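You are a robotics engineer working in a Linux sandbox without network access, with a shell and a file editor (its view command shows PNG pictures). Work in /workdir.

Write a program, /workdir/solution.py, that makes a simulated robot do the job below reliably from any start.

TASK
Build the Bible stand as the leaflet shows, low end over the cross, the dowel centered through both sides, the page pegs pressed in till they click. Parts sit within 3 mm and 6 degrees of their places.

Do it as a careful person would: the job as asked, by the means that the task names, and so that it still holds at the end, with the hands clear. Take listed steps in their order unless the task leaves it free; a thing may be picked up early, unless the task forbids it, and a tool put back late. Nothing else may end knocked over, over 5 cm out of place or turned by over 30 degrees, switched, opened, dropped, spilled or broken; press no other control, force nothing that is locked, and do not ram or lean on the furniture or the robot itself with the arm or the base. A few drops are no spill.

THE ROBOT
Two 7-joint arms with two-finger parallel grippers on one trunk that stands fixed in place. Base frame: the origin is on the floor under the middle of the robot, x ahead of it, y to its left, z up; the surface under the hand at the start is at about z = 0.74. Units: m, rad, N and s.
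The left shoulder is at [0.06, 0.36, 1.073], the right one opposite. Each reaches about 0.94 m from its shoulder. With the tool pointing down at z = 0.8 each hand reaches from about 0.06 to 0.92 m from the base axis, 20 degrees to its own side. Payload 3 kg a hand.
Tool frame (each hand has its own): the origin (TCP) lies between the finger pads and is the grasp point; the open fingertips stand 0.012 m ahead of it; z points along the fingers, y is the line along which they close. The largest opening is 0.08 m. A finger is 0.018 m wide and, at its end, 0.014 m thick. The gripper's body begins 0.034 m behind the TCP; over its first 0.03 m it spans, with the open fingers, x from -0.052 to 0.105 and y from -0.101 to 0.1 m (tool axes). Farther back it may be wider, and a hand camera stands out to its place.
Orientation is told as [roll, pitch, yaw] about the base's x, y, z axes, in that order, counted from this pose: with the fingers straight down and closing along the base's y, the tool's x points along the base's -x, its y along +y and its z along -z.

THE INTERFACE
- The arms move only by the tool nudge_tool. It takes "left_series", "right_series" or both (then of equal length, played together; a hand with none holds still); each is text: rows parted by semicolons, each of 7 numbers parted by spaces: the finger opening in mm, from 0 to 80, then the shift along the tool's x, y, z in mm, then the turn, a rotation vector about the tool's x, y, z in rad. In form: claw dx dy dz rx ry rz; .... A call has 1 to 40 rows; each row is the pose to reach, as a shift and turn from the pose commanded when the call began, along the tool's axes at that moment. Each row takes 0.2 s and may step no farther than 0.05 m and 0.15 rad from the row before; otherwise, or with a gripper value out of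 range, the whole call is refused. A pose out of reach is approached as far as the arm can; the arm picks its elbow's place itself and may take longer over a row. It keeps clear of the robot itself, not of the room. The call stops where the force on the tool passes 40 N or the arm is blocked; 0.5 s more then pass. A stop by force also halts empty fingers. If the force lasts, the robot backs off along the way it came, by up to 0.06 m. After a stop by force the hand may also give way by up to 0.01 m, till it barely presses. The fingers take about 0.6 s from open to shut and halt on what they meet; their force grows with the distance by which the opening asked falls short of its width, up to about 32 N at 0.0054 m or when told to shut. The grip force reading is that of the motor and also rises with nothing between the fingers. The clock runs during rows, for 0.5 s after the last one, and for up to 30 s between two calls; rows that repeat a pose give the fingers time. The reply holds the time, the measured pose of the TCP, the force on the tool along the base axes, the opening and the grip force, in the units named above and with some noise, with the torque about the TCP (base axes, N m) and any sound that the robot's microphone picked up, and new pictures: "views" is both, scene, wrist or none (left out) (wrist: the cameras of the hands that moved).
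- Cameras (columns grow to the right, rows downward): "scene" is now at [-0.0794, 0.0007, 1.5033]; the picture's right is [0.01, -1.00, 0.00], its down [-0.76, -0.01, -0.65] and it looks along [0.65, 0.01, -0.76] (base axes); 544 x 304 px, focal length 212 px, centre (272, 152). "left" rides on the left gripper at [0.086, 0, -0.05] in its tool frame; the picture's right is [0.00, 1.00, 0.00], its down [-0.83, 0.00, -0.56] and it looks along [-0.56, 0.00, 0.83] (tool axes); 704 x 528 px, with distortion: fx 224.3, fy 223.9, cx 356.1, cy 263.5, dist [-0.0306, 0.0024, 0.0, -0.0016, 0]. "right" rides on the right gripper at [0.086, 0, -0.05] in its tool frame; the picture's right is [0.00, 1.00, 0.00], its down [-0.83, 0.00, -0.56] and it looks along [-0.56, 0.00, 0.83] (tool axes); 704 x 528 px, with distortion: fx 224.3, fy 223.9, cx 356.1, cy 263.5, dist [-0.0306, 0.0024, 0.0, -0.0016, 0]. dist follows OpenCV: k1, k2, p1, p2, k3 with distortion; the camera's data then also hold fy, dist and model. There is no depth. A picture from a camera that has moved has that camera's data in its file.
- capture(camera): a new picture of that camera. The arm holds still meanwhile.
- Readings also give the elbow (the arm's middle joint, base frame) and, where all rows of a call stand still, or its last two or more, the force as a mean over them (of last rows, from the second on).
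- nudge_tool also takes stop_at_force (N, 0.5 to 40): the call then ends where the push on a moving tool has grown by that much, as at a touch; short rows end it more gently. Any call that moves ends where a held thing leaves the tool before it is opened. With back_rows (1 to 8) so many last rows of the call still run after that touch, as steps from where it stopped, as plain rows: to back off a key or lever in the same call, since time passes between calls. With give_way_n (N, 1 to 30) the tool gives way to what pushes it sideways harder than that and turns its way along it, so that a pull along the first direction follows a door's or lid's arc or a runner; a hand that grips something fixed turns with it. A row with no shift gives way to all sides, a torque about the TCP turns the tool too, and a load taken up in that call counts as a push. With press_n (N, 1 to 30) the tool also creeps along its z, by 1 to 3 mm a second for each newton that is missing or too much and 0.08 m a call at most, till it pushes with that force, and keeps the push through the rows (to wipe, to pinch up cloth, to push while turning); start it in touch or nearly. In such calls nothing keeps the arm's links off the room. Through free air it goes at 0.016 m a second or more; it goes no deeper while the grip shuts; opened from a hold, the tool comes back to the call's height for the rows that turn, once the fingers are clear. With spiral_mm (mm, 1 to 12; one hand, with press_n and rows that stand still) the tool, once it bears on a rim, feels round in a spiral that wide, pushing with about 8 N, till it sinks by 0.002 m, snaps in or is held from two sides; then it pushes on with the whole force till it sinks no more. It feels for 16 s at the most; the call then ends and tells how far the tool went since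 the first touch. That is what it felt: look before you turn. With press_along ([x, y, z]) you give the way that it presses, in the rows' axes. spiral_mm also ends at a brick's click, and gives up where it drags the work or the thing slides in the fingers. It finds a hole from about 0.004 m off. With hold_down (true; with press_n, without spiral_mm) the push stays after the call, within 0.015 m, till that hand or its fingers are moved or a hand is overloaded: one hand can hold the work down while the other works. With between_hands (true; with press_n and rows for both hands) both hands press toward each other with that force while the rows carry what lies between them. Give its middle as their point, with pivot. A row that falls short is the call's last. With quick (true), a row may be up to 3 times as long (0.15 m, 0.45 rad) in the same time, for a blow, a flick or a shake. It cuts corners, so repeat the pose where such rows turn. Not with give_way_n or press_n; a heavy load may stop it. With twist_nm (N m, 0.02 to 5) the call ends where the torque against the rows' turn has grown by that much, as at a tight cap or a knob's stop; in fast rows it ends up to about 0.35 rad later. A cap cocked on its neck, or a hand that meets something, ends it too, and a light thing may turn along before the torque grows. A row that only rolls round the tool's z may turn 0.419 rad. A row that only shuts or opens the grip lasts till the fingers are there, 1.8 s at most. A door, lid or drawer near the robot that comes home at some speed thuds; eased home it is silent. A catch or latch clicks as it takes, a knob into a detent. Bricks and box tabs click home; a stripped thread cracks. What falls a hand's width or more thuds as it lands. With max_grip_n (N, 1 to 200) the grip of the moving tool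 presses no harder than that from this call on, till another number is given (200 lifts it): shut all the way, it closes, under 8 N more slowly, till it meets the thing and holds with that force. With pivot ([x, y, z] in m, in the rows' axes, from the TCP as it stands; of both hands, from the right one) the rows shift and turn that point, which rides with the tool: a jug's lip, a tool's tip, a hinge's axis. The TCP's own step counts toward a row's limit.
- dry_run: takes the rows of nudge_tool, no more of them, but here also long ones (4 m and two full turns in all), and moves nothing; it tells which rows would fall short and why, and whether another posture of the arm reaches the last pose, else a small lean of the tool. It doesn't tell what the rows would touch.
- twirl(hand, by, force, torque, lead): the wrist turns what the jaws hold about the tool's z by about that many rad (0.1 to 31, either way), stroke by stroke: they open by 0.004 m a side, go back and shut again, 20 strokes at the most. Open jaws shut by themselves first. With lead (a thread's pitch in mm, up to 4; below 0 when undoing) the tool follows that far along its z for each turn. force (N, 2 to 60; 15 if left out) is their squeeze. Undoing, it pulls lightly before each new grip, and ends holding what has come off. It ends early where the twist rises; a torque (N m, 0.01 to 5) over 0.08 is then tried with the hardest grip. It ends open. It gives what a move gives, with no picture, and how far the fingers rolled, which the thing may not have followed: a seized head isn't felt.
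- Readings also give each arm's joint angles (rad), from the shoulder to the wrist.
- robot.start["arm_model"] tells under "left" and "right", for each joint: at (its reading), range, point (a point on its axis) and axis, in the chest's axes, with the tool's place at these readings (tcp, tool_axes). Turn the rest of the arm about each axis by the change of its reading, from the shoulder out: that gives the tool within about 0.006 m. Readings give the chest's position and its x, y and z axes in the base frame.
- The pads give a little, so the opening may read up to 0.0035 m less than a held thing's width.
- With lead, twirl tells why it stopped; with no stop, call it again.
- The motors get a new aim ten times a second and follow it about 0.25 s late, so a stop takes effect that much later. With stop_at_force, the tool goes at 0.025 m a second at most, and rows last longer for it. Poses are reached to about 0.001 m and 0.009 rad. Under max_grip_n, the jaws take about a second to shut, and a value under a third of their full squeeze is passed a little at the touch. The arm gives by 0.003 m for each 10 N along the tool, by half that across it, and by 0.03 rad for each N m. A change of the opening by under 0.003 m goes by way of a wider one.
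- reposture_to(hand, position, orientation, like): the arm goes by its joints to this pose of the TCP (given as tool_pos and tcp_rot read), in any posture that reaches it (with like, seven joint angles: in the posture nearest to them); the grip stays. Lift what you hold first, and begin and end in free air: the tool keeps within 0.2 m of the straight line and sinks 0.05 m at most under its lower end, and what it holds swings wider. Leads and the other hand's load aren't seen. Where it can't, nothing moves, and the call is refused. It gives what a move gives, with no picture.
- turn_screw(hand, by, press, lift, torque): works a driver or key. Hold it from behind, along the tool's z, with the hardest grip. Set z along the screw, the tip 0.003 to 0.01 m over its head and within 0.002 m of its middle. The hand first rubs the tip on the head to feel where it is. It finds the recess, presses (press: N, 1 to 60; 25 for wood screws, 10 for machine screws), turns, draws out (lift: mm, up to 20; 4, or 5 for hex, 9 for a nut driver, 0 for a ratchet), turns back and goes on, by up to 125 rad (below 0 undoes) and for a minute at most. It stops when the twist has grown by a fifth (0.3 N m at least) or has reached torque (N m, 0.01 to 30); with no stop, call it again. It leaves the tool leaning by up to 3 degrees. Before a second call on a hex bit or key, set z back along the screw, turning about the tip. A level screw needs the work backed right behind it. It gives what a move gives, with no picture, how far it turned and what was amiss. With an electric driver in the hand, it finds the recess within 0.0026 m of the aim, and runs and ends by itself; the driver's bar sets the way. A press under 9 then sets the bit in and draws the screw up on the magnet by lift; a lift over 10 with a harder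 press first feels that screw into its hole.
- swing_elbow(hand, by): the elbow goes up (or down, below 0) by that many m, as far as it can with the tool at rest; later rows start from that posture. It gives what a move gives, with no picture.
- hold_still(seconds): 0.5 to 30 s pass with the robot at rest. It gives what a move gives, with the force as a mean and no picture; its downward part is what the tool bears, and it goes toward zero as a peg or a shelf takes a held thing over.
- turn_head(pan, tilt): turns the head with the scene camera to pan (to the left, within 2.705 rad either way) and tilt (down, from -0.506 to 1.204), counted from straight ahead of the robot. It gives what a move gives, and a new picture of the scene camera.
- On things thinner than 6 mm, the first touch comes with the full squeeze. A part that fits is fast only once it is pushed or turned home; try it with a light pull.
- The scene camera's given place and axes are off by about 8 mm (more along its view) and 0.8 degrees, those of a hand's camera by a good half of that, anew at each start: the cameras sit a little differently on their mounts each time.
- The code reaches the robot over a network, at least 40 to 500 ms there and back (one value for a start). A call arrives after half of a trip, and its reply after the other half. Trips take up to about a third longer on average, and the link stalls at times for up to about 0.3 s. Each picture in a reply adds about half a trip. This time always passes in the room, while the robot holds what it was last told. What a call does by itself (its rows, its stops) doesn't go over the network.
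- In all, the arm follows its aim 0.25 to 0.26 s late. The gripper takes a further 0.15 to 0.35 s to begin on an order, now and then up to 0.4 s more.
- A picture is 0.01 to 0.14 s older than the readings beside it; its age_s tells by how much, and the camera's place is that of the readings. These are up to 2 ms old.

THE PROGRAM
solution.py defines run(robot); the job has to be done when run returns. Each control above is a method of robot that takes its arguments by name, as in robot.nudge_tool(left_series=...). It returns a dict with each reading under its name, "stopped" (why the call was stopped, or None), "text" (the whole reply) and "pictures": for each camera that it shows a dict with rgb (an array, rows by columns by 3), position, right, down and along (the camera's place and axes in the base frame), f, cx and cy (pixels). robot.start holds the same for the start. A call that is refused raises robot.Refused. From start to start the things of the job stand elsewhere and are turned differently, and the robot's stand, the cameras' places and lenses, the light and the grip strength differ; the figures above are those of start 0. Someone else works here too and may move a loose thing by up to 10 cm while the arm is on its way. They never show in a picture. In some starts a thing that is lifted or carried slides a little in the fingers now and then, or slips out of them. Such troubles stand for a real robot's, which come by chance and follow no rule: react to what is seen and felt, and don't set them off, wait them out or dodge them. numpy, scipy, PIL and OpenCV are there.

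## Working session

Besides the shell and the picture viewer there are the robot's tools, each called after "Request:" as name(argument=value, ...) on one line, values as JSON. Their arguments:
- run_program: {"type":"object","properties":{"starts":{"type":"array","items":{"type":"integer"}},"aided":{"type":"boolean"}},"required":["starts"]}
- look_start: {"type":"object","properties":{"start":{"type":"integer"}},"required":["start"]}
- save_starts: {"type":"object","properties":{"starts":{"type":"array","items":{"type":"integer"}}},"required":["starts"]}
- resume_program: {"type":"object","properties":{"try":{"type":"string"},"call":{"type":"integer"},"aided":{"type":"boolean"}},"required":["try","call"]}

Start 0 reads:
t: 0.0
left_tool_pos: [0.4863, 0.2002, 1.0555]
left_tcp_rot: [0.0, 0.0, 0.002]
left_wrist_force: [-0.3, -0.2, 0.0]
left_ft_torque: [0.02, -0.01, -0.01]
left_gripper_width: 0.0802
left_gripper_force: 0.0
left_joint angles: [0.204, -0.26, 0.148, 2.396, 0.045, 1.004, 0.325]
left_elbow: [0.0582, 0.3512, 1.4041]
right_tool_pos: [0.5473, -0.2113, 1.0555]
right_tcp_rot: [0.0, 0.0, 0.0]
right_wrist_force: [0.2, 0.5, 0.2]
right_ft_torque: [0.03, 0.02, -0.05]
right_gripper_width: 0.08
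right_gripper_force: 0.0
right_joint angles: [0.201, -0.096, 0.094, 2.224, 0.01, 1.014, 0.288]
right_elbow: [0.1123, -0.3424, 1.3939]
chest position: [0.0001, -0.0001, 1.0728]
chest axes: [[1.0, 0.0004, 0.0], [-0.0004, 1.0, 0.0], [0.0, 0.0, 1.0]]
head pan, tilt: [0.009, 0.857]
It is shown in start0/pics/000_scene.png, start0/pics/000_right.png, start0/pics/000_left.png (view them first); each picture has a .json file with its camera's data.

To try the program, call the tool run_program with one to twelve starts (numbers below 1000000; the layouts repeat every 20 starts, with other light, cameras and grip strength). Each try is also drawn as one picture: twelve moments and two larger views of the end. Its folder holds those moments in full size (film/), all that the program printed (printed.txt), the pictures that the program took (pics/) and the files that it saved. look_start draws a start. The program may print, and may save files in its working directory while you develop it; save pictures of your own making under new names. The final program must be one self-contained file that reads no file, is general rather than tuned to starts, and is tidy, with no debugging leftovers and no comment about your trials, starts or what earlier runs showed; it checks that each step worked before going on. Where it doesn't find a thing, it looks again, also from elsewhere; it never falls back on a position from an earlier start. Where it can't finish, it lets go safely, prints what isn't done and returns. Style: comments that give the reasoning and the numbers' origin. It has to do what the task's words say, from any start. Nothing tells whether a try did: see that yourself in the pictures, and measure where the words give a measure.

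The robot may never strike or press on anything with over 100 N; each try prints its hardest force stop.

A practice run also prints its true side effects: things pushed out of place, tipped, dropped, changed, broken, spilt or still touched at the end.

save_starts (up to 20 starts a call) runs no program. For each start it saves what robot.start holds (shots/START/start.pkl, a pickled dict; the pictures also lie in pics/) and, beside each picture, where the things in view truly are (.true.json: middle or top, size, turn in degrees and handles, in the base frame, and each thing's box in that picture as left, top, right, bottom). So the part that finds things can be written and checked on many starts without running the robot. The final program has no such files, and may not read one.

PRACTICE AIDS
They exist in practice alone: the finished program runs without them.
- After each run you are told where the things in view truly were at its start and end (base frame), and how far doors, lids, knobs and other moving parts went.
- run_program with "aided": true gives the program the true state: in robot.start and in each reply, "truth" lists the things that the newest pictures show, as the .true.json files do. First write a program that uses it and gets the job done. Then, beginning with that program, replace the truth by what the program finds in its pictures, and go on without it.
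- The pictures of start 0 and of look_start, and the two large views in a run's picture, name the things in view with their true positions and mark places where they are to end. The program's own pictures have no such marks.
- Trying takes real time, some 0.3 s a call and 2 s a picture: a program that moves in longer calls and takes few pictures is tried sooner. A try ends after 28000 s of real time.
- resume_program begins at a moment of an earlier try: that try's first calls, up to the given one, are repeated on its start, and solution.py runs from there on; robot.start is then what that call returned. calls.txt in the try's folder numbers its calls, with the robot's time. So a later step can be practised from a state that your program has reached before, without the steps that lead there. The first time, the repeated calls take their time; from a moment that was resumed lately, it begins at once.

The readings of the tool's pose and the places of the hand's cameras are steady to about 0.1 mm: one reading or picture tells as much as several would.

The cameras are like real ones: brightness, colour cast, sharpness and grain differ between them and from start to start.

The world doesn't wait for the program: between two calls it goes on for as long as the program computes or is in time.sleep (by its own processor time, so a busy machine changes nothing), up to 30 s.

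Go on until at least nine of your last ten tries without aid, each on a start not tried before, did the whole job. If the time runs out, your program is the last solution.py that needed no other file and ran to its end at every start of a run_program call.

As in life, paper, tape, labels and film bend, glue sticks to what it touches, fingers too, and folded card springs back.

```bash
cd /workdir; ls -laR . | head -50; cat start0/pics/*.json; nproc; free -g; python3 -V
```

```text
.:
total 16
drwxr-xr-x  4 agent agent 4096 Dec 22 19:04 .
drwxr-xr-x 22 root  root  4096 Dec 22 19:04 ..
drwxr-xr-x  2 agent agent 4096 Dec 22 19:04 pics
drwxr-xr-x  3 agent agent 4096 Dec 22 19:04 start0

./pics:
total 8
drwxr-xr-x 2 agent agent 4096 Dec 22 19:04 .
drwxr-xr-x 4 agent agent 4096 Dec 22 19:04 ..

./start0:
total 12
drwxr-xr-x 3 agent agent 4096 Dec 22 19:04 .
drwxr-xr-x 4 agent agent 4096 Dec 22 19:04 ..
drwxr-xr-x 2 agent agent 4096 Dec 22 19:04 pics

./start0/pics:
total 1232
drwxr-xr-x 2 agent agent   4096 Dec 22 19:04 .
drwxr-xr-x 3 agent agent   4096 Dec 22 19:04 ..
-rw-r--r-- 1 agent agent    272 Jan  1  1970 000_left.json
-rw-r--r-- 1 agent agent 495198 Jan  1  1970 000_left.png
-rw-r--r-- 1 agent agent    265 Jan  1  1970 000_right.json
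-rw-r--r-- 1 agent agent 484596 Jan  1  1970 000_right.png
-rw-r--r-- 1 agent agent    195 Jan  1  1970 000_scene.json
-rw-r--r-- 1 agent agent 257562 Jan  1  1970 000_scene.png
{"position": [0.4004, 0.2009, 1.1056], "right": [-0.0004, 1.0, 0.0007], "down": [0.8268, -0.0001, 0.5625], "along": [0.5625, 0.0008, -0.8268], "f": 224.3, "cx": 356.1, "cy": 263.5, "fy": 223.9, "dist": [-0.0306, 0.0024, 0.0, -0.0016, 0], "model": "radial", "age_s": 0.038}{"position": [0.4605, -0.213, 1.1062], "right": [-0.0005, 1.0, 0.0006], "down": [0.827, 0.0, 0.5622], "along": [0.5622, 0.0007, -0.827], "f": 224.3, "cx": 356.1, "cy": 263.5, "fy": 223.9, "dist": [-0.0306, 0.0024, 0.0, -0.0016, 0], "model": "radial", "age_s": 0.04}{"position": [-0.0794, 0.0007, 1.5033], "right": [0.0087, -1.0, 0.0], "down": [-0.7562, -0.0066, -0.6544], "along": [0.6543, 0.0057, -0.7562], "f": 211.8, "cx": 272.0, "cy": 152.0, "age_s": 0.04}2
               total        used        free      shared  buff/cache   available
Mem:               3           0           3           0           0           3
Swap:              0           0           0
Python 3.13.15
```

View /workdir/start0/pics/000_scene.png

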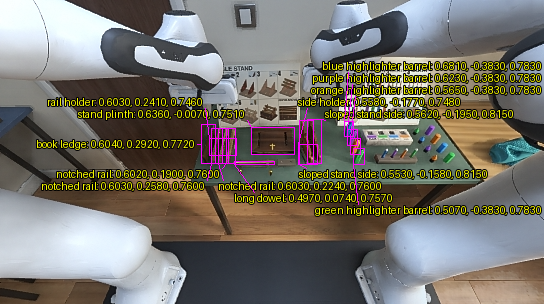

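View /workdir/start0/pics/000_right.png

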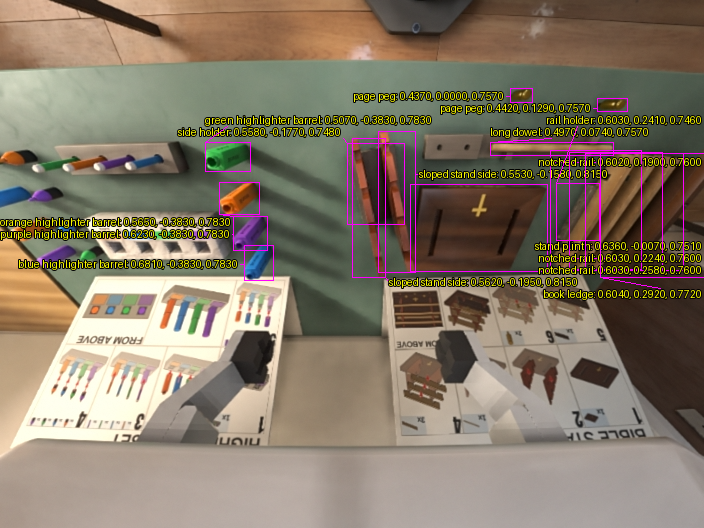

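View /workdir/start0/pics/000_left.png

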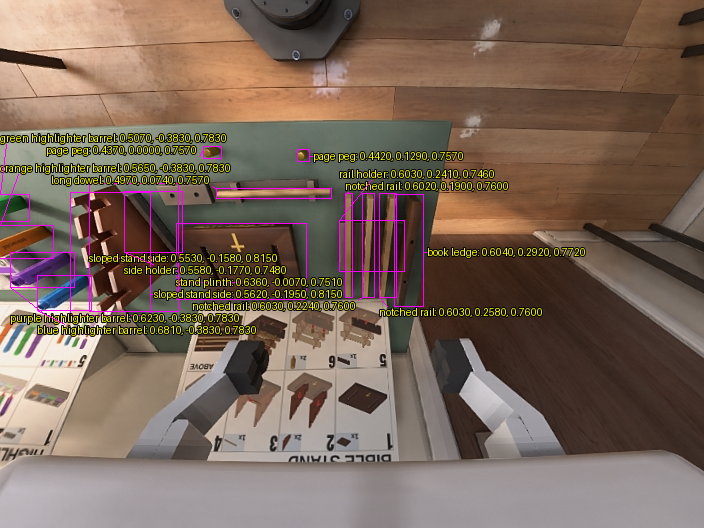

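Request:
save_starts(starts=[0,1,2,3,4,5,6,7,8,9,10,11,12,13,14,15,16,17,18,19])

```text
shots/0: start.pkl, pics/000_scene.true.json, pics/000_right.true.json, pics/000_left.true.json
shots/1: start.pkl, pics/000_scene.true.json, pics/000_right.true.json, pics/000_left.true.json
shots/2: start.pkl, pics/000_scene.true.json, pics/000_right.true.json, pics/000_left.true.json
shots/3: start.pkl, pics/000_scene.true.json, pics/000_right.true.json, pics/000_left.true.json
shots/4: start.pkl, pics/000_scene.true.json, pics/000_right.true.json, pics/000_left.true.json
shots/5: start.pkl, pics/000_scene.true.json, pics/000_right.true.json, pics/000_left.true.json
shots/6: start.pkl, pics/000_scene.true.json, pics/000_right.true.json, pics/000_left.true.json
shots/7: start.pkl, pics/000_scene.true.json, pics/000_right.true.json, pics/000_left.true.json
shots/8: start.pkl, pics/000_scene.true.json, pics/000_right.true.json, pics/000_left.true.json
shots/9: start.pkl, pics/000_scene.true.json, pics/000_right.true.json, pics/000_left.true.json
shots/10: start.pkl, pics/000_scene.true.json, pics/000_right.true.json, pics/000_left.true.json
shots/11: start.pkl, pics/000_scene.true.json, pics/000_right.true.json, pics/000_left.true.json
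shots/12: start.pkl, pics/000_scene.true.json, pics/000_right.true.json, pics/000_left.true.json
shots/13: start.pkl, pics/000_scene.true.json, pics/000_right.true.json, pics/000_left.true.json
shots/14: start.pkl, pics/000_scene.true.json, pics/000_right.true.json, pics/000_left.true.json
shots/15: start.pkl, pics/000_scene.true.json, pics/000_right.true.json, pics/000_left.true.json
shots/16: start.pkl, pics/000_scene.true.json, pics/000_right.true.json, pics/000_left.true.json
shots/17: start.pkl, pics/000_scene.true.json, pics/000_right.true.json, pics/000_left.true.json
shots/18: start.pkl, pics/000_scene.true.json, pics/000_right.true.json, pics/000_left.true.json
shots/19: start.pkl, pics/000_scene.true.json, pics/000_right.true.json, pics/000_left.true.json
```

Request:
look_start(start=1)

```text
t: 0.0
left_tool_pos: [0.4551, 0.2614, 1.0476]
left_tcp_rot: [0.0, 0.0, 0.0]
left_wrist_force: [-1.3, -0.4, 0.3]
left_ft_torque: [0.01, -0.03, -0.01]
left_gripper_width: 0.0799
left_gripper_force: 0.0
left_joint angles: [0.101, -0.403, 0.138, 2.55, 0.065, 0.993, 0.194]
left_elbow: [0.0106, 0.3527, 1.3945]
right_tool_pos: [0.5898, -0.2378, 1.0815]
right_tcp_rot: [-0.001, 0.0, 0.0]
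right_wrist_force: [-0.3, 0.7, -0.6]
right_ft_torque: [0.01, -0.03, -0.02]
right_gripper_width: 0.08
right_gripper_force: 0.0
right_joint angles: [0.145, -0.019, 0.08, 2.065, 0.002, 1.096, 0.225]
right_elbow: [0.1296, -0.3426, 1.3932]
chest position: [0.0, -0.0, 1.0729]
chest axes: [[1.0, 0.0004, 0.0], [-0.0004, 1.0, 0.0], [0.0, 0.0, 1.0]]
head pan, tilt: [0.183, 0.927]
pictures: runs/002_start1/pics/000_scene.png, runs/002_start1/pics/000_right.png, runs/002_start1/pics/000_left.png
```

```bash
cd /workdir; ls -R shots/0 runs; python3 -c "
import json
for c in ['scene','left','right']:
    d=json.load(open(f'shots/0/pics/000_{c}.true.json'))
    print(c,type(d))
    for t in (d if isinstance(d,list) else d.items()): print('  ',t)
import pickle
s=pickle.load(open('shots/0/start.pkl','rb'))
for k,v in s.items():
    if k=='pictures':
        for c,p in v.items(): print(c,{a:(b if a!='rgb' else b.shape) for a,b in p.items()})
    else: print(k,repr(v))
"; pip list 2>/dev/null; which gcc g++ cc
```

```text
runs:
002_start1

runs/002_start1:
pics

runs/002_start1/pics:
000_left.json
000_left.png
000_right.json
000_right.png
000_scene.json
000_scene.png

shots/0:
pics
start.pkl

shots/0/pics:
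000_left.json
000_left.png
000_left.true.json
000_right.json
000_right.png
000_right.true.json
000_scene.json
000_scene.png
000_scene.true.json
scene <class 'dict'>
   ('time_s', 0.0)
   ('things', [{'name': 'stand plinth', 'centre': [0.636, -0.007, 0.751], 'size': [0.2, 0.16, 0.022], 'yaw': -89.0, 'tilt': 0, 'foot_top_z': [0.74, 0.762], 'box': [251, 127, 294, 154]}, {'name': 'sloped stand side', 'centre': [0.553, -0.158, 0.815], 'size': [0.009, 0.15, 0.14], 'yaw': -76.0, 'tilt': 0, 'foot_top_z': [0.745, 0.884], 'box': [299, 120, 313, 164]}, {'name': 'sloped stand side', 'centre': [0.562, -0.195, 0.815], 'size': [0.009, 0.15, 0.14], 'yaw': -76.0, 'tilt': 0, 'foot_top_z': [0.745, 0.884], 'box': [307, 119, 321, 163]}, {'name': 'notched rail', 'centre': [0.602, 0.19, 0.76], 'size': [0.2, 0.009, 0.03], 'yaw': -1.0, 'tilt': 0, 'foot_top_z': [0.745, 0.775], 'box': [226, 128, 235, 163]}, {'name': 'notched rail', 'centre': [0.603, 0.224, 0.76], 'size': [0.2, 0.009, 0.03], 'yaw': -1.0, 'tilt': 0, 'foot_top_z': [0.745, 0.775], 'box': [218, 128, 228, 163]}, {'name': 'notched rail', 'centre': [0.603, 0.258, 0.76], 'size': [0.2, 0.009, 0.03], 'yaw': -1.0, 'tilt': 0, 'foot_top_z': [0.745, 0.775], 'box': [211, 128, 222, 163]}, {'name': 'book ledge', 'centre': [0.604, 0.292, 0.772], 'size': [0.2, 0.012, 0.054], 'yaw': -1.0, 'tilt': 0, 'foot_top_z': [0.745, 0.799], 'box': [201, 124, 215, 163]}, {'name': 'long dowel', 'centre': [0.497, 0.074, 0.757], 'size': [0.18, 0.01, 0.01], 'yaw': -89.0, 'tilt': 0, 'foot_top_z': [0.752, 0.762], 'box': [234, 161, 274, 164]}, {'name': 'page peg', 'centre': [0.437, 0.0, 0.757], 'size': [0.012, 0.012, 0.035], 'yaw': -53.0, 'tilt': 0, 'foot_top_z': [0.74, 0.775]}, {'name': 'page peg', 'centre': [0.442, 0.129, 0.757], 'size': [0.012, 0.012, 0.035], 'yaw': 55.0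, 'tilt': 0, 'foot_top_z': [0.74, 0.775]}, {'name': 'side holder', 'centre': [0.558, -0.177, 0.748], 'size': [0.11, 0.07, 0.017], 'yaw': 14.0, 'tilt': 0, 'foot_top_z': [0.74, 0.757], 'box': [298, 144, 317, 164]}, {'name': 'orange highlighter barrel', 'centre': [0.565, -0.383, 0.783], 'size': [0.022, 0.022, 0.086], 'yaw': -78.0, 'tilt': 0, 'foot_top_z': [0.74, 0.826], 'box': [350, 138, 360, 154]}, {'name': 'green highlighter barrel', 'centre': [0.507, -0.383, 0.783], 'size': [0.022, 0.022, 0.086], 'yaw': -99.0, 'tilt': 0, 'foot_top_z': [0.74, 0.826], 'box': [353, 148, 364, 164]}, {'name': 'rail holder', 'centre': [0.603, 0.241, 0.746], 'size': [0.1, 0.134, 0.013], 'yaw': -1.0, 'tilt': 0, 'foot_top_z': [0.74, 0.753], 'box': [209, 138, 236, 155]}, {'name': 'purple highlighter barrel', 'centre': [0.623, -0.383, 0.783], 'size': [0.022, 0.022, 0.086], 'yaw': -84.0, 'tilt': 0, 'foot_top_z': [0.74, 0.826], 'box': [347, 129, 357, 145]}, {'name': 'blue highlighter barrel', 'centre': [0.681, -0.383, 0.783], 'size': [0.022, 0.022, 0.086], 'yaw': -87.0, 'tilt': 0, 'foot_top_z': [0.74, 0.826], 'box': [344, 121, 353, 136]}])
left <class 'dict'>
   ('time_s', 0.0)
   ('things', [{'name': 'stand plinth', 'centre': [0.636, -0.007, 0.751], 'size': [0.2, 0.16, 0.022], 'yaw': -89.0, 'tilt': 0, 'foot_top_z': [0.74, 0.762], 'box': [176, 223, 306, 299]}, {'name': 'sloped stand side', 'centre': [0.553, -0.158, 0.815], 'size': [0.009, 0.15, 0.14], 'yaw': -76.0, 'tilt': 0, 'foot_top_z': [0.745, 0.884], 'box': [89, 183, 178, 311]}, {'name': 'sloped stand side', 'centre': [0.562, -0.195, 0.815], 'size': [0.009, 0.15, 0.14], 'yaw': -76.0, 'tilt': 0, 'foot_top_z': [0.745, 0.884], 'box': [70, 192, 150, 315]}, {'name': 'notched rail', 'centre': [0.602, 0.19, 0.76], 'size': [0.2, 0.009, 0.03], 'yaw': -1.0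, 'tilt': 0, 'foot_top_z': [0.745, 0.775], 'box': [345, 193, 352, 297]}, {'name': 'notched rail', 'centre': [0.603, 0.224, 0.76], 'size': [0.2, 0.009, 0.03], 'yaw': -1.0, 'tilt': 0, 'foot_top_z': [0.745, 0.775], 'box': [362, 193, 374, 297]}, {'name': 'notched rail', 'centre': [0.603, 0.258, 0.76], 'size': [0.2, 0.009, 0.03], 'yaw': -1.0, 'tilt': 0, 'foot_top_z': [0.745, 0.775], 'box': [379, 193, 396, 297]}, {'name': 'book ledge', 'centre': [0.604, 0.292, 0.772], 'size': [0.2, 0.012, 0.054], 'yaw': -1.0, 'tilt': 0, 'foot_top_z': [0.745, 0.799], 'box': [394, 194, 423, 306]}, {'name': 'long dowel', 'centre': [0.497, 0.074, 0.757], 'size': [0.18, 0.01, 0.01], 'yaw': -89.0, 'tilt': 0, 'foot_top_z': [0.752, 0.762], 'box': [216, 188, 331, 198]}, {'name': 'page peg', 'centre': [0.437, 0.0, 0.757], 'size': [0.012, 0.012, 0.035], 'yaw': -53.0, 'tilt': 0, 'foot_top_z': [0.74, 0.775], 'box': [203, 146, 221, 158]}, {'name': 'page peg', 'centre': [0.442, 0.129, 0.757], 'size': [0.012, 0.012, 0.035], 'yaw': 55.0, 'tilt': 0, 'foot_top_z': [0.74, 0.775], 'box': [297, 149, 309, 161]}, {'name': 'side holder', 'centre': [0.558, -0.177, 0.748], 'size': [0.11, 0.07, 0.017], 'yaw': 14.0, 'tilt': 0, 'foot_top_z': [0.74, 0.757], 'box': [124, 191, 182, 252]}, {'name': 'orange highlighter barrel', 'centre': [0.565, -0.383, 0.783], 'size': [0.022, 0.022, 0.086], 'yaw': -78.0, 'tilt': 0, 'foot_top_z': [0.74, 0.826], 'box': [-16, 225, 53, 258]}, {'name': 'green highlighter barrel', 'centre': [0.507, -0.383, 0.783], 'size': [0.022, 0.022, 0.086], 'yaw': -99.0, 'tilt': 0, 'foot_top_z': [0.74, 0.826], 'box': [-16, 194, 29, 221]}, {'name': 'rail holder', 'centre': [0.603, 0.241, 0.746], 'size': [0.1, 0.134, 0.013], 'yaw': -1.0, 'tilt': 0, 'foot_top_z': [0.74, 0.753], 'box': [339, 220, 404, 271]}, {'name':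 'purple highlighter barrel', 'centre': [0.623, -0.383, 0.783], 'size': [0.022, 0.022, 0.086], 'yaw': -84.0, 'tilt': 0, 'foot_top_z': [0.74, 0.826], 'box': [10, 252, 74, 287]}, {'name': 'blue highlighter barrel', 'centre': [0.681, -0.383, 0.783], 'size': [0.022, 0.022, 0.086], 'yaw': -87.0, 'tilt': 0, 'foot_top_z': [0.74, 0.826], 'box': [37, 275, 91, 310]}])
right <class 'dict'>
   ('time_s', 0.0)
   ('things', [{'name': 'stand plinth', 'centre': [0.636, -0.007, 0.751], 'size': [0.2, 0.16, 0.022], 'yaw': -89.0, 'tilt': 0, 'foot_top_z': [0.74, 0.762], 'box': [410, 184, 547, 271]}, {'name': 'sloped stand side', 'centre': [0.553, -0.158, 0.815], 'size': [0.009, 0.15, 0.14], 'yaw': -76.0, 'tilt': 0, 'foot_top_z': [0.745, 0.884], 'box': [378, 131, 415, 272]}, {'name': 'sloped stand side', 'centre': [0.562, -0.195, 0.815], 'size': [0.009, 0.15, 0.14], 'yaw': -76.0, 'tilt': 0, 'foot_top_z': [0.745, 0.884], 'box': [352, 138, 385, 277]}, {'name': 'notched rail', 'centre': [0.602, 0.19, 0.76], 'size': [0.2, 0.009, 0.03], 'yaw': -1.0, 'tilt': 0, 'foot_top_z': [0.745, 0.775], 'box': [550, 150, 641, 269]}, {'name': 'notched rail', 'centre': [0.603, 0.224, 0.76], 'size': [0.2, 0.009, 0.03], 'yaw': -1.0, 'tilt': 0, 'foot_top_z': [0.745, 0.775], 'box': [569, 152, 662, 270]}, {'name': 'notched rail', 'centre': [0.603, 0.258, 0.76], 'size': [0.2, 0.009, 0.03], 'yaw': -1.0, 'tilt': 0, 'foot_top_z': [0.745, 0.775], 'box': [585, 153, 683, 270]}, {'name': 'book ledge', 'centre': [0.604, 0.292, 0.772], 'size': [0.2, 0.012, 0.054], 'yaw': -1.0, 'tilt': 0, 'foot_top_z': [0.745, 0.799], 'box': [600, 153, 721, 277]}, {'name': 'long dowel', 'centre': [0.497, 0.074, 0.757], 'size': [0.18, 0.01, 0.01], 'yaw': -89.0, 'tilt': 0, 'foot_top_z': [0.752, 0.762], 'box': [490, 142, 613, 155]}, {'name': 'page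 peg', 'centre': [0.437, 0.0, 0.757], 'size': [0.012, 0.012, 0.035], 'yaw': -53.0, 'tilt': 0, 'foot_top_z': [0.74, 0.775], 'box': [510, 88, 532, 102]}, {'name': 'page peg', 'centre': [0.442, 0.129, 0.757], 'size': [0.012, 0.012, 0.035], 'yaw': 55.0, 'tilt': 0, 'foot_top_z': [0.74, 0.775], 'box': [597, 98, 627, 111]}, {'name': 'side holder', 'centre': [0.558, -0.177, 0.748], 'size': [0.11, 0.07, 0.017], 'yaw': 14.0, 'tilt': 0, 'foot_top_z': [0.74, 0.757], 'box': [347, 143, 404, 224]}, {'name': 'orange highlighter barrel', 'centre': [0.565, -0.383, 0.783], 'size': [0.022, 0.022, 0.086], 'yaw': -78.0, 'tilt': 0, 'foot_top_z': [0.74, 0.826], 'box': [219, 182, 259, 214]}, {'name': 'green highlighter barrel', 'centre': [0.507, -0.383, 0.783], 'size': [0.022, 0.022, 0.086], 'yaw': -99.0, 'tilt': 0, 'foot_top_z': [0.74, 0.826], 'box': [205, 142, 250, 171]}, {'name': 'rail holder', 'centre': [0.603, 0.241, 0.746], 'size': [0.1, 0.134, 0.013], 'yaw': -1.0, 'tilt': 0, 'foot_top_z': [0.74, 0.753], 'box': [556, 183, 599, 240]}, {'name': 'purple highlighter barrel', 'centre': [0.623, -0.383, 0.783], 'size': [0.022, 0.022, 0.086], 'yaw': -84.0, 'tilt': 0, 'foot_top_z': [0.74, 0.826], 'box': [233, 216, 267, 250]}, {'name': 'blue highlighter barrel', 'centre': [0.681, -0.383, 0.783], 'size': [0.022, 0.022, 0.086], 'yaw': -87.0, 'tilt': 0, 'foot_top_z': [0.74, 0.826], 'box': [244, 245, 273, 280]}])
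stopped None
text 't: 0.0\nleft_tool_pos: [0.4863, 0.2002, 1.0555]\nleft_tcp_rot: [0.0, 0.0, 0.002]\nleft_wrist_force: [-0.3, -0.2, 0.0]\nleft_ft_torque: [0.02, -0.01, -0.01]\nleft_gripper_width: 0.0802\nleft_gripper_force: 0.0\nleft_joint angles: [0.204, -0.26, 0.148, 2.396, 0.045, 1.004, 0.325]\nleft_elbow: [0.0582, 0.3512, 1.4041]\nright_tool_pos: [0.5473, -0.2113, 1.0555]\nright_tcp_rot: [0.0, 0.0, 0.0]\nright_wrist_force: [0.2, 0.5, 0.2]\nright_ft_torque: [0.03, 0.02, -0.05]\nright_gripper_width: 0.08\nright_gripper_force: 0.0\nright_joint angles: [0.201, -0.096, 0.094, 2.224, 0.01, 1.014, 0.288]\nright_elbow: [0.1123, -0.3424, 1.3939]\nchest position: [0.0001, -0.0001, 1.0728]\nchest axes: [[1.0, 0.0004, 0.0], [-0.0004, 1.0, 0.0], [0.0, 0.0, 1.0]]\nhead pan, tilt: [0.009, 0.857]'
t 0.0
left_tool_pos [0.4863, 0.2002, 1.0555]
left_tcp_rot [0.0, 0.0, 0.002]
left_wrist_force [-0.3, -0.2, 0.0]
left_ft_torque [0.02, -0.01, -0.01]
left_gripper_width 0.0802
left_gripper_force 0.0
left_joint angles [0.204, -0.26, 0.148, 2.396, 0.045, 1.004, 0.325]
left_elbow [0.0582, 0.3512, 1.4041]
right_tool_pos [0.5473, -0.2113, 1.0555]
right_tcp_rot [0.0, 0.0, 0.0]
right_wrist_force [0.2, 0.5, 0.2]
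right_ft_torque [0.03, 0.02, -0.05]
right_gripper_width 0.08
right_gripper_force 0.0
right_joint angles [0.201, -0.096, 0.094, 2.224, 0.01, 1.014, 0.288]
right_elbow [0.1123, -0.3424, 1.3939]
chest position [0.0001, -0.0001, 1.0728]
chest axes [[1.0, 0.0004, 0.0], [-0.0004, 1.0, 0.0], [0.0, 0.0, 1.0]]
head pan, tilt [0.009, 0.857]
scene {'position': array([-7.9400e-02,  7.0000e-04,  1.5033e+00]), 'right': array([ 0.0087, -1.    ,  0.    ]), 'down': array([-0.7562, -0.0066, -0.6544]), 'along': array([ 0.6543,  0.0057, -0.7562]), 'f': 211.8, 'cx': 272.0, 'cy': 152.0, 'age_s': 0.04, 'rgb': (304, 544, 3)}
right {'position': array([ 0.4605, -0.213 ,  1.1062]), 'right': array([-5.e-04,  1.e+00,  6.e-04]), 'down': array([0.827 , 0.    , 0.5622]), 'along': array([ 5.622e-01,  7.000e-04, -8.270e-01]), 'f': 224.3, 'cx': 356.1, 'cy': 263.5, 'fy': 223.9, 'dist': array([-0.0306,  0.0024,  0.    , -0.0016,  0.    ]), 'model': 'radial', 'age_s': 0.04, 'rgb': (528, 704, 3)}
left {'position': array([0.4004, 0.2009, 1.1056]), 'right': array([-4.e-04,  1.e+00,  7.e-04]), 'down': array([ 8.268e-01, -1.000e-04,  5.625e-01]), 'along': array([ 5.625e-01,  8.000e-04, -8.268e-01]), 'f': 224.3, 'cx': 356.1, 'cy': 263.5, 'fy': 223.9, 'dist': array([-0.0306,  0.0024,  0.    , -0.0016,  0.    ]), 'model': 'radial', 'age_s': 0.038, 'rgb': (528, 704, 3)}
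arm_model {'left': {'at': [0.20438, -0.26058, 0.14818, 2.39564, 0.04503, 1.00391, 0.32393], 'range': [[-2.86234, 2.86234], [-1.72788, 1.72788], [-2.86234, 2.86234], [0.10472, 3.03687], [-2.86234, 2.86234], [-0.57596, 3.12414], [-3.64774, 2.07694]], 'point': [[0.06, 0.36, 0.0], [0.06, 0.36, 0.0], [-0.0197, 0.3765, 0.3053], [0.055, 0.3486, 0.3264], [0.403, 0.228, 0.1897], [0.403, 0.228, 0.1897], [0.4864, 0.2001, 0.0828]], 'axis': [[0.0, 0.0, -1.0], [0.203, 0.9792, 0.0], [0.2522, -0.0523, -0.9663], [0.3404, 0.9395, 0.038], [-0.8, 0.2681, 0.5368], [0.3178, 0.9482, 0.0], [-0.0001, 0.0, 1.0]], 'slides': [False, False, False, False, False, False, False], 'tcp': [0.4865, 0.2001, -0.0172], 'tool_axes': [[-1.0, -0.0005, -0.0001], [-0.0005, 1.0, 0.0], [0.0001, 0.0, -1.0]]}, 'right': {'at': [0.20036, -0.09652, 0.09338, 2.22355, 0.01065, 1.01439, 0.28746], 'range': [[-2.86234, 2.86234], [-1.72788, 1.72788], [-2.86234, 2.86234], [0.10472, 3.03687], [-2.86234, 2.86234], [-0.57596, 3.12414], [-3.64774, 2.07694]], 'point': [[0.06, -0.36, 0.0], [0.06, -0.36, 0.0], [0.0302, -0.3661, 0.3145], [0.1087, -0.3422, 0.3224], [0.4629, -0.2365, 0.1896], [0.4629, -0.2365, 0.1896], [0.5473, -0.2115, 0.0826]], 'axis': [[0.0, 0.0, 1.0], [-0.199, 0.98, 0.0], [-0.0945, -0.0192, 0.9953], [-0.2891, 0.9572, -0.009], [0.8142, 0.241, -0.5283], [-0.2838, 0.9589, 0.0], [-0.0001, 0.0, -1.0]], 'slides': [False, False, False, False, False, False, False], 'tcp': [0.5473, -0.2115, -0.0174], 'tool_axes': [[-1.0, -0.0004, 0.0001], [-0.0004, 1.0, 0.0], [-0.0001, 0.0, -1.0]]}}which: no gcc in (/usr/local/sbin:/usr/local/bin:/usr/sbin:/usr/bin:/sbin:/bin)
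which: no g++ in (/usr/local/sbin:/usr/local/bin:/usr/sbin:/usr/bin:/sbin:/bin)
which: no cc in (/usr/local/sbin:/usr/local/bin:/usr/sbin:/usr/bin:/sbin:/bin)
```

View /workdir/runs/002_start1/pics/000_left.png

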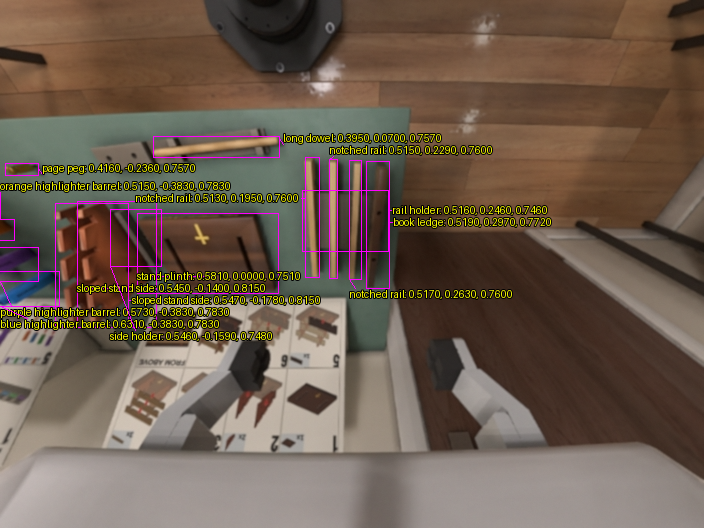

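```bash
cd /workdir; mkdir -p dev; cat > dev/tab.py <<'E'
import json,pickle
for s in range(20):
    seen={}
    for c in ['scene','left','right']:
        d=json.load(open(f'shots/{s}/pics/000_{c}.true.json'))
        for t in d['things']:
            seen[(t['name'],tuple(t['centre']))]=t
    st=pickle.load(open(f'shots/{s}/start.pkl','rb'))
    print('==',s,st['left_tool_pos'],st['right_tool_pos'],st['chest position'])
    for k in sorted(seen):
        t=seen[k]
        if 'highl' in t['name'] : continue
        print('   ',t['name'][:14].ljust(14),t['centre'],t['size'] if s<2 or 'plinth' in t['name'] else '',t['yaw'],t['tilt'] or '')
E
python3 dev/tab.py
python3 -c "
from PIL import Image
for c,(w,h) in [('left',(704,528)),('right',(704,528))]:
  M=Image.new('RGB',(4*500,5*300))
  for s in range(20):
    im=Image.open(f'shots/{s}/pics/000_{c}.png').convert('RGB').crop((0,60,500,360) if c=='left' else (204,60,704,360))
    M.paste(im,((s%4)*500,(s//4)*300))
  M.save(f'dev/m_{c}.png')
"
```

```text
== 0 [0.4863, 0.2002, 1.0555] [0.5473, -0.2113, 1.0555] [0.0001, -0.0001, 1.0728]
    book ledge     [0.604, 0.292, 0.772] [0.2, 0.012, 0.054] -1.0 
    long dowel     [0.497, 0.074, 0.757] [0.18, 0.01, 0.01] -89.0 
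    notched rail   [0.602, 0.19, 0.76] [0.2, 0.009, 0.03] -1.0 
    notched rail   [0.603, 0.224, 0.76] [0.2, 0.009, 0.03] -1.0 
    notched rail   [0.603, 0.258, 0.76] [0.2, 0.009, 0.03] -1.0 
    page peg       [0.437, 0.0, 0.757] [0.012, 0.012, 0.035] -53.0 
    page peg       [0.442, 0.129, 0.757] [0.012, 0.012, 0.035] 55.0 
    rail holder    [0.603, 0.241, 0.746] [0.1, 0.134, 0.013] -1.0 
    side holder    [0.558, -0.177, 0.748] [0.11, 0.07, 0.017] 14.0 
    sloped stand s [0.553, -0.158, 0.815] [0.009, 0.15, 0.14] -76.0 
    sloped stand s [0.562, -0.195, 0.815] [0.009, 0.15, 0.14] -76.0 
    stand plinth   [0.636, -0.007, 0.751] [0.2, 0.16, 0.022] -89.0 
== 1 [0.4551, 0.2614, 1.0476] [0.5898, -0.2378, 1.0815] [0.0, -0.0, 1.0729]
    book ledge     [0.519, 0.297, 0.772] [0.2, 0.012, 0.054] -3.0 
    long dowel     [0.395, 0.07, 0.757] [0.18, 0.01, 0.01] -86.0 
    notched rail   [0.513, 0.195, 0.76] [0.2, 0.009, 0.03] -3.0 
    notched rail   [0.515, 0.229, 0.76] [0.2, 0.009, 0.03] -3.0 
    notched rail   [0.517, 0.263, 0.76] [0.2, 0.009, 0.03] -3.0 
    page peg       [0.416, -0.236, 0.757] [0.012, 0.012, 0.035] 43.0 
    page peg       [0.524, -0.236, 0.757] [0.012, 0.012, 0.035] 67.0 
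    rail holder    [0.516, 0.246, 0.746] [0.1, 0.134, 0.013] -3.0 
    side holder    [0.546, -0.159, 0.748] [0.11, 0.07, 0.017] 3.0 
    sloped stand s [0.545, -0.14, 0.815] [0.009, 0.15, 0.14] -87.0 
    sloped stand s [0.547, -0.178, 0.815] [0.009, 0.15, 0.14] -87.0 
    stand plinth   [0.581, 0.0, 0.751] [0.2, 0.16, 0.022] -89.0 
== 2 [0.5654, 0.216, 1.087] [0.5405, -0.2511, 1.0079] [0.0001, 0.0001, 1.073]
    book ledge     [0.525, 0.249, 0.772]  -1.0 Traceback (most recent call last):
  File "/workdir/dev/tab.py", line 13, in <module>
    print('   ',t['name'][:14].ljust(14),t['centre'],t['size'] if s<2 or 'plinth' in t['name'] else '',t['yaw'],t['tilt'] or '')
                                                                                                       ~^^^^^^^
KeyError: 'yaw'
```

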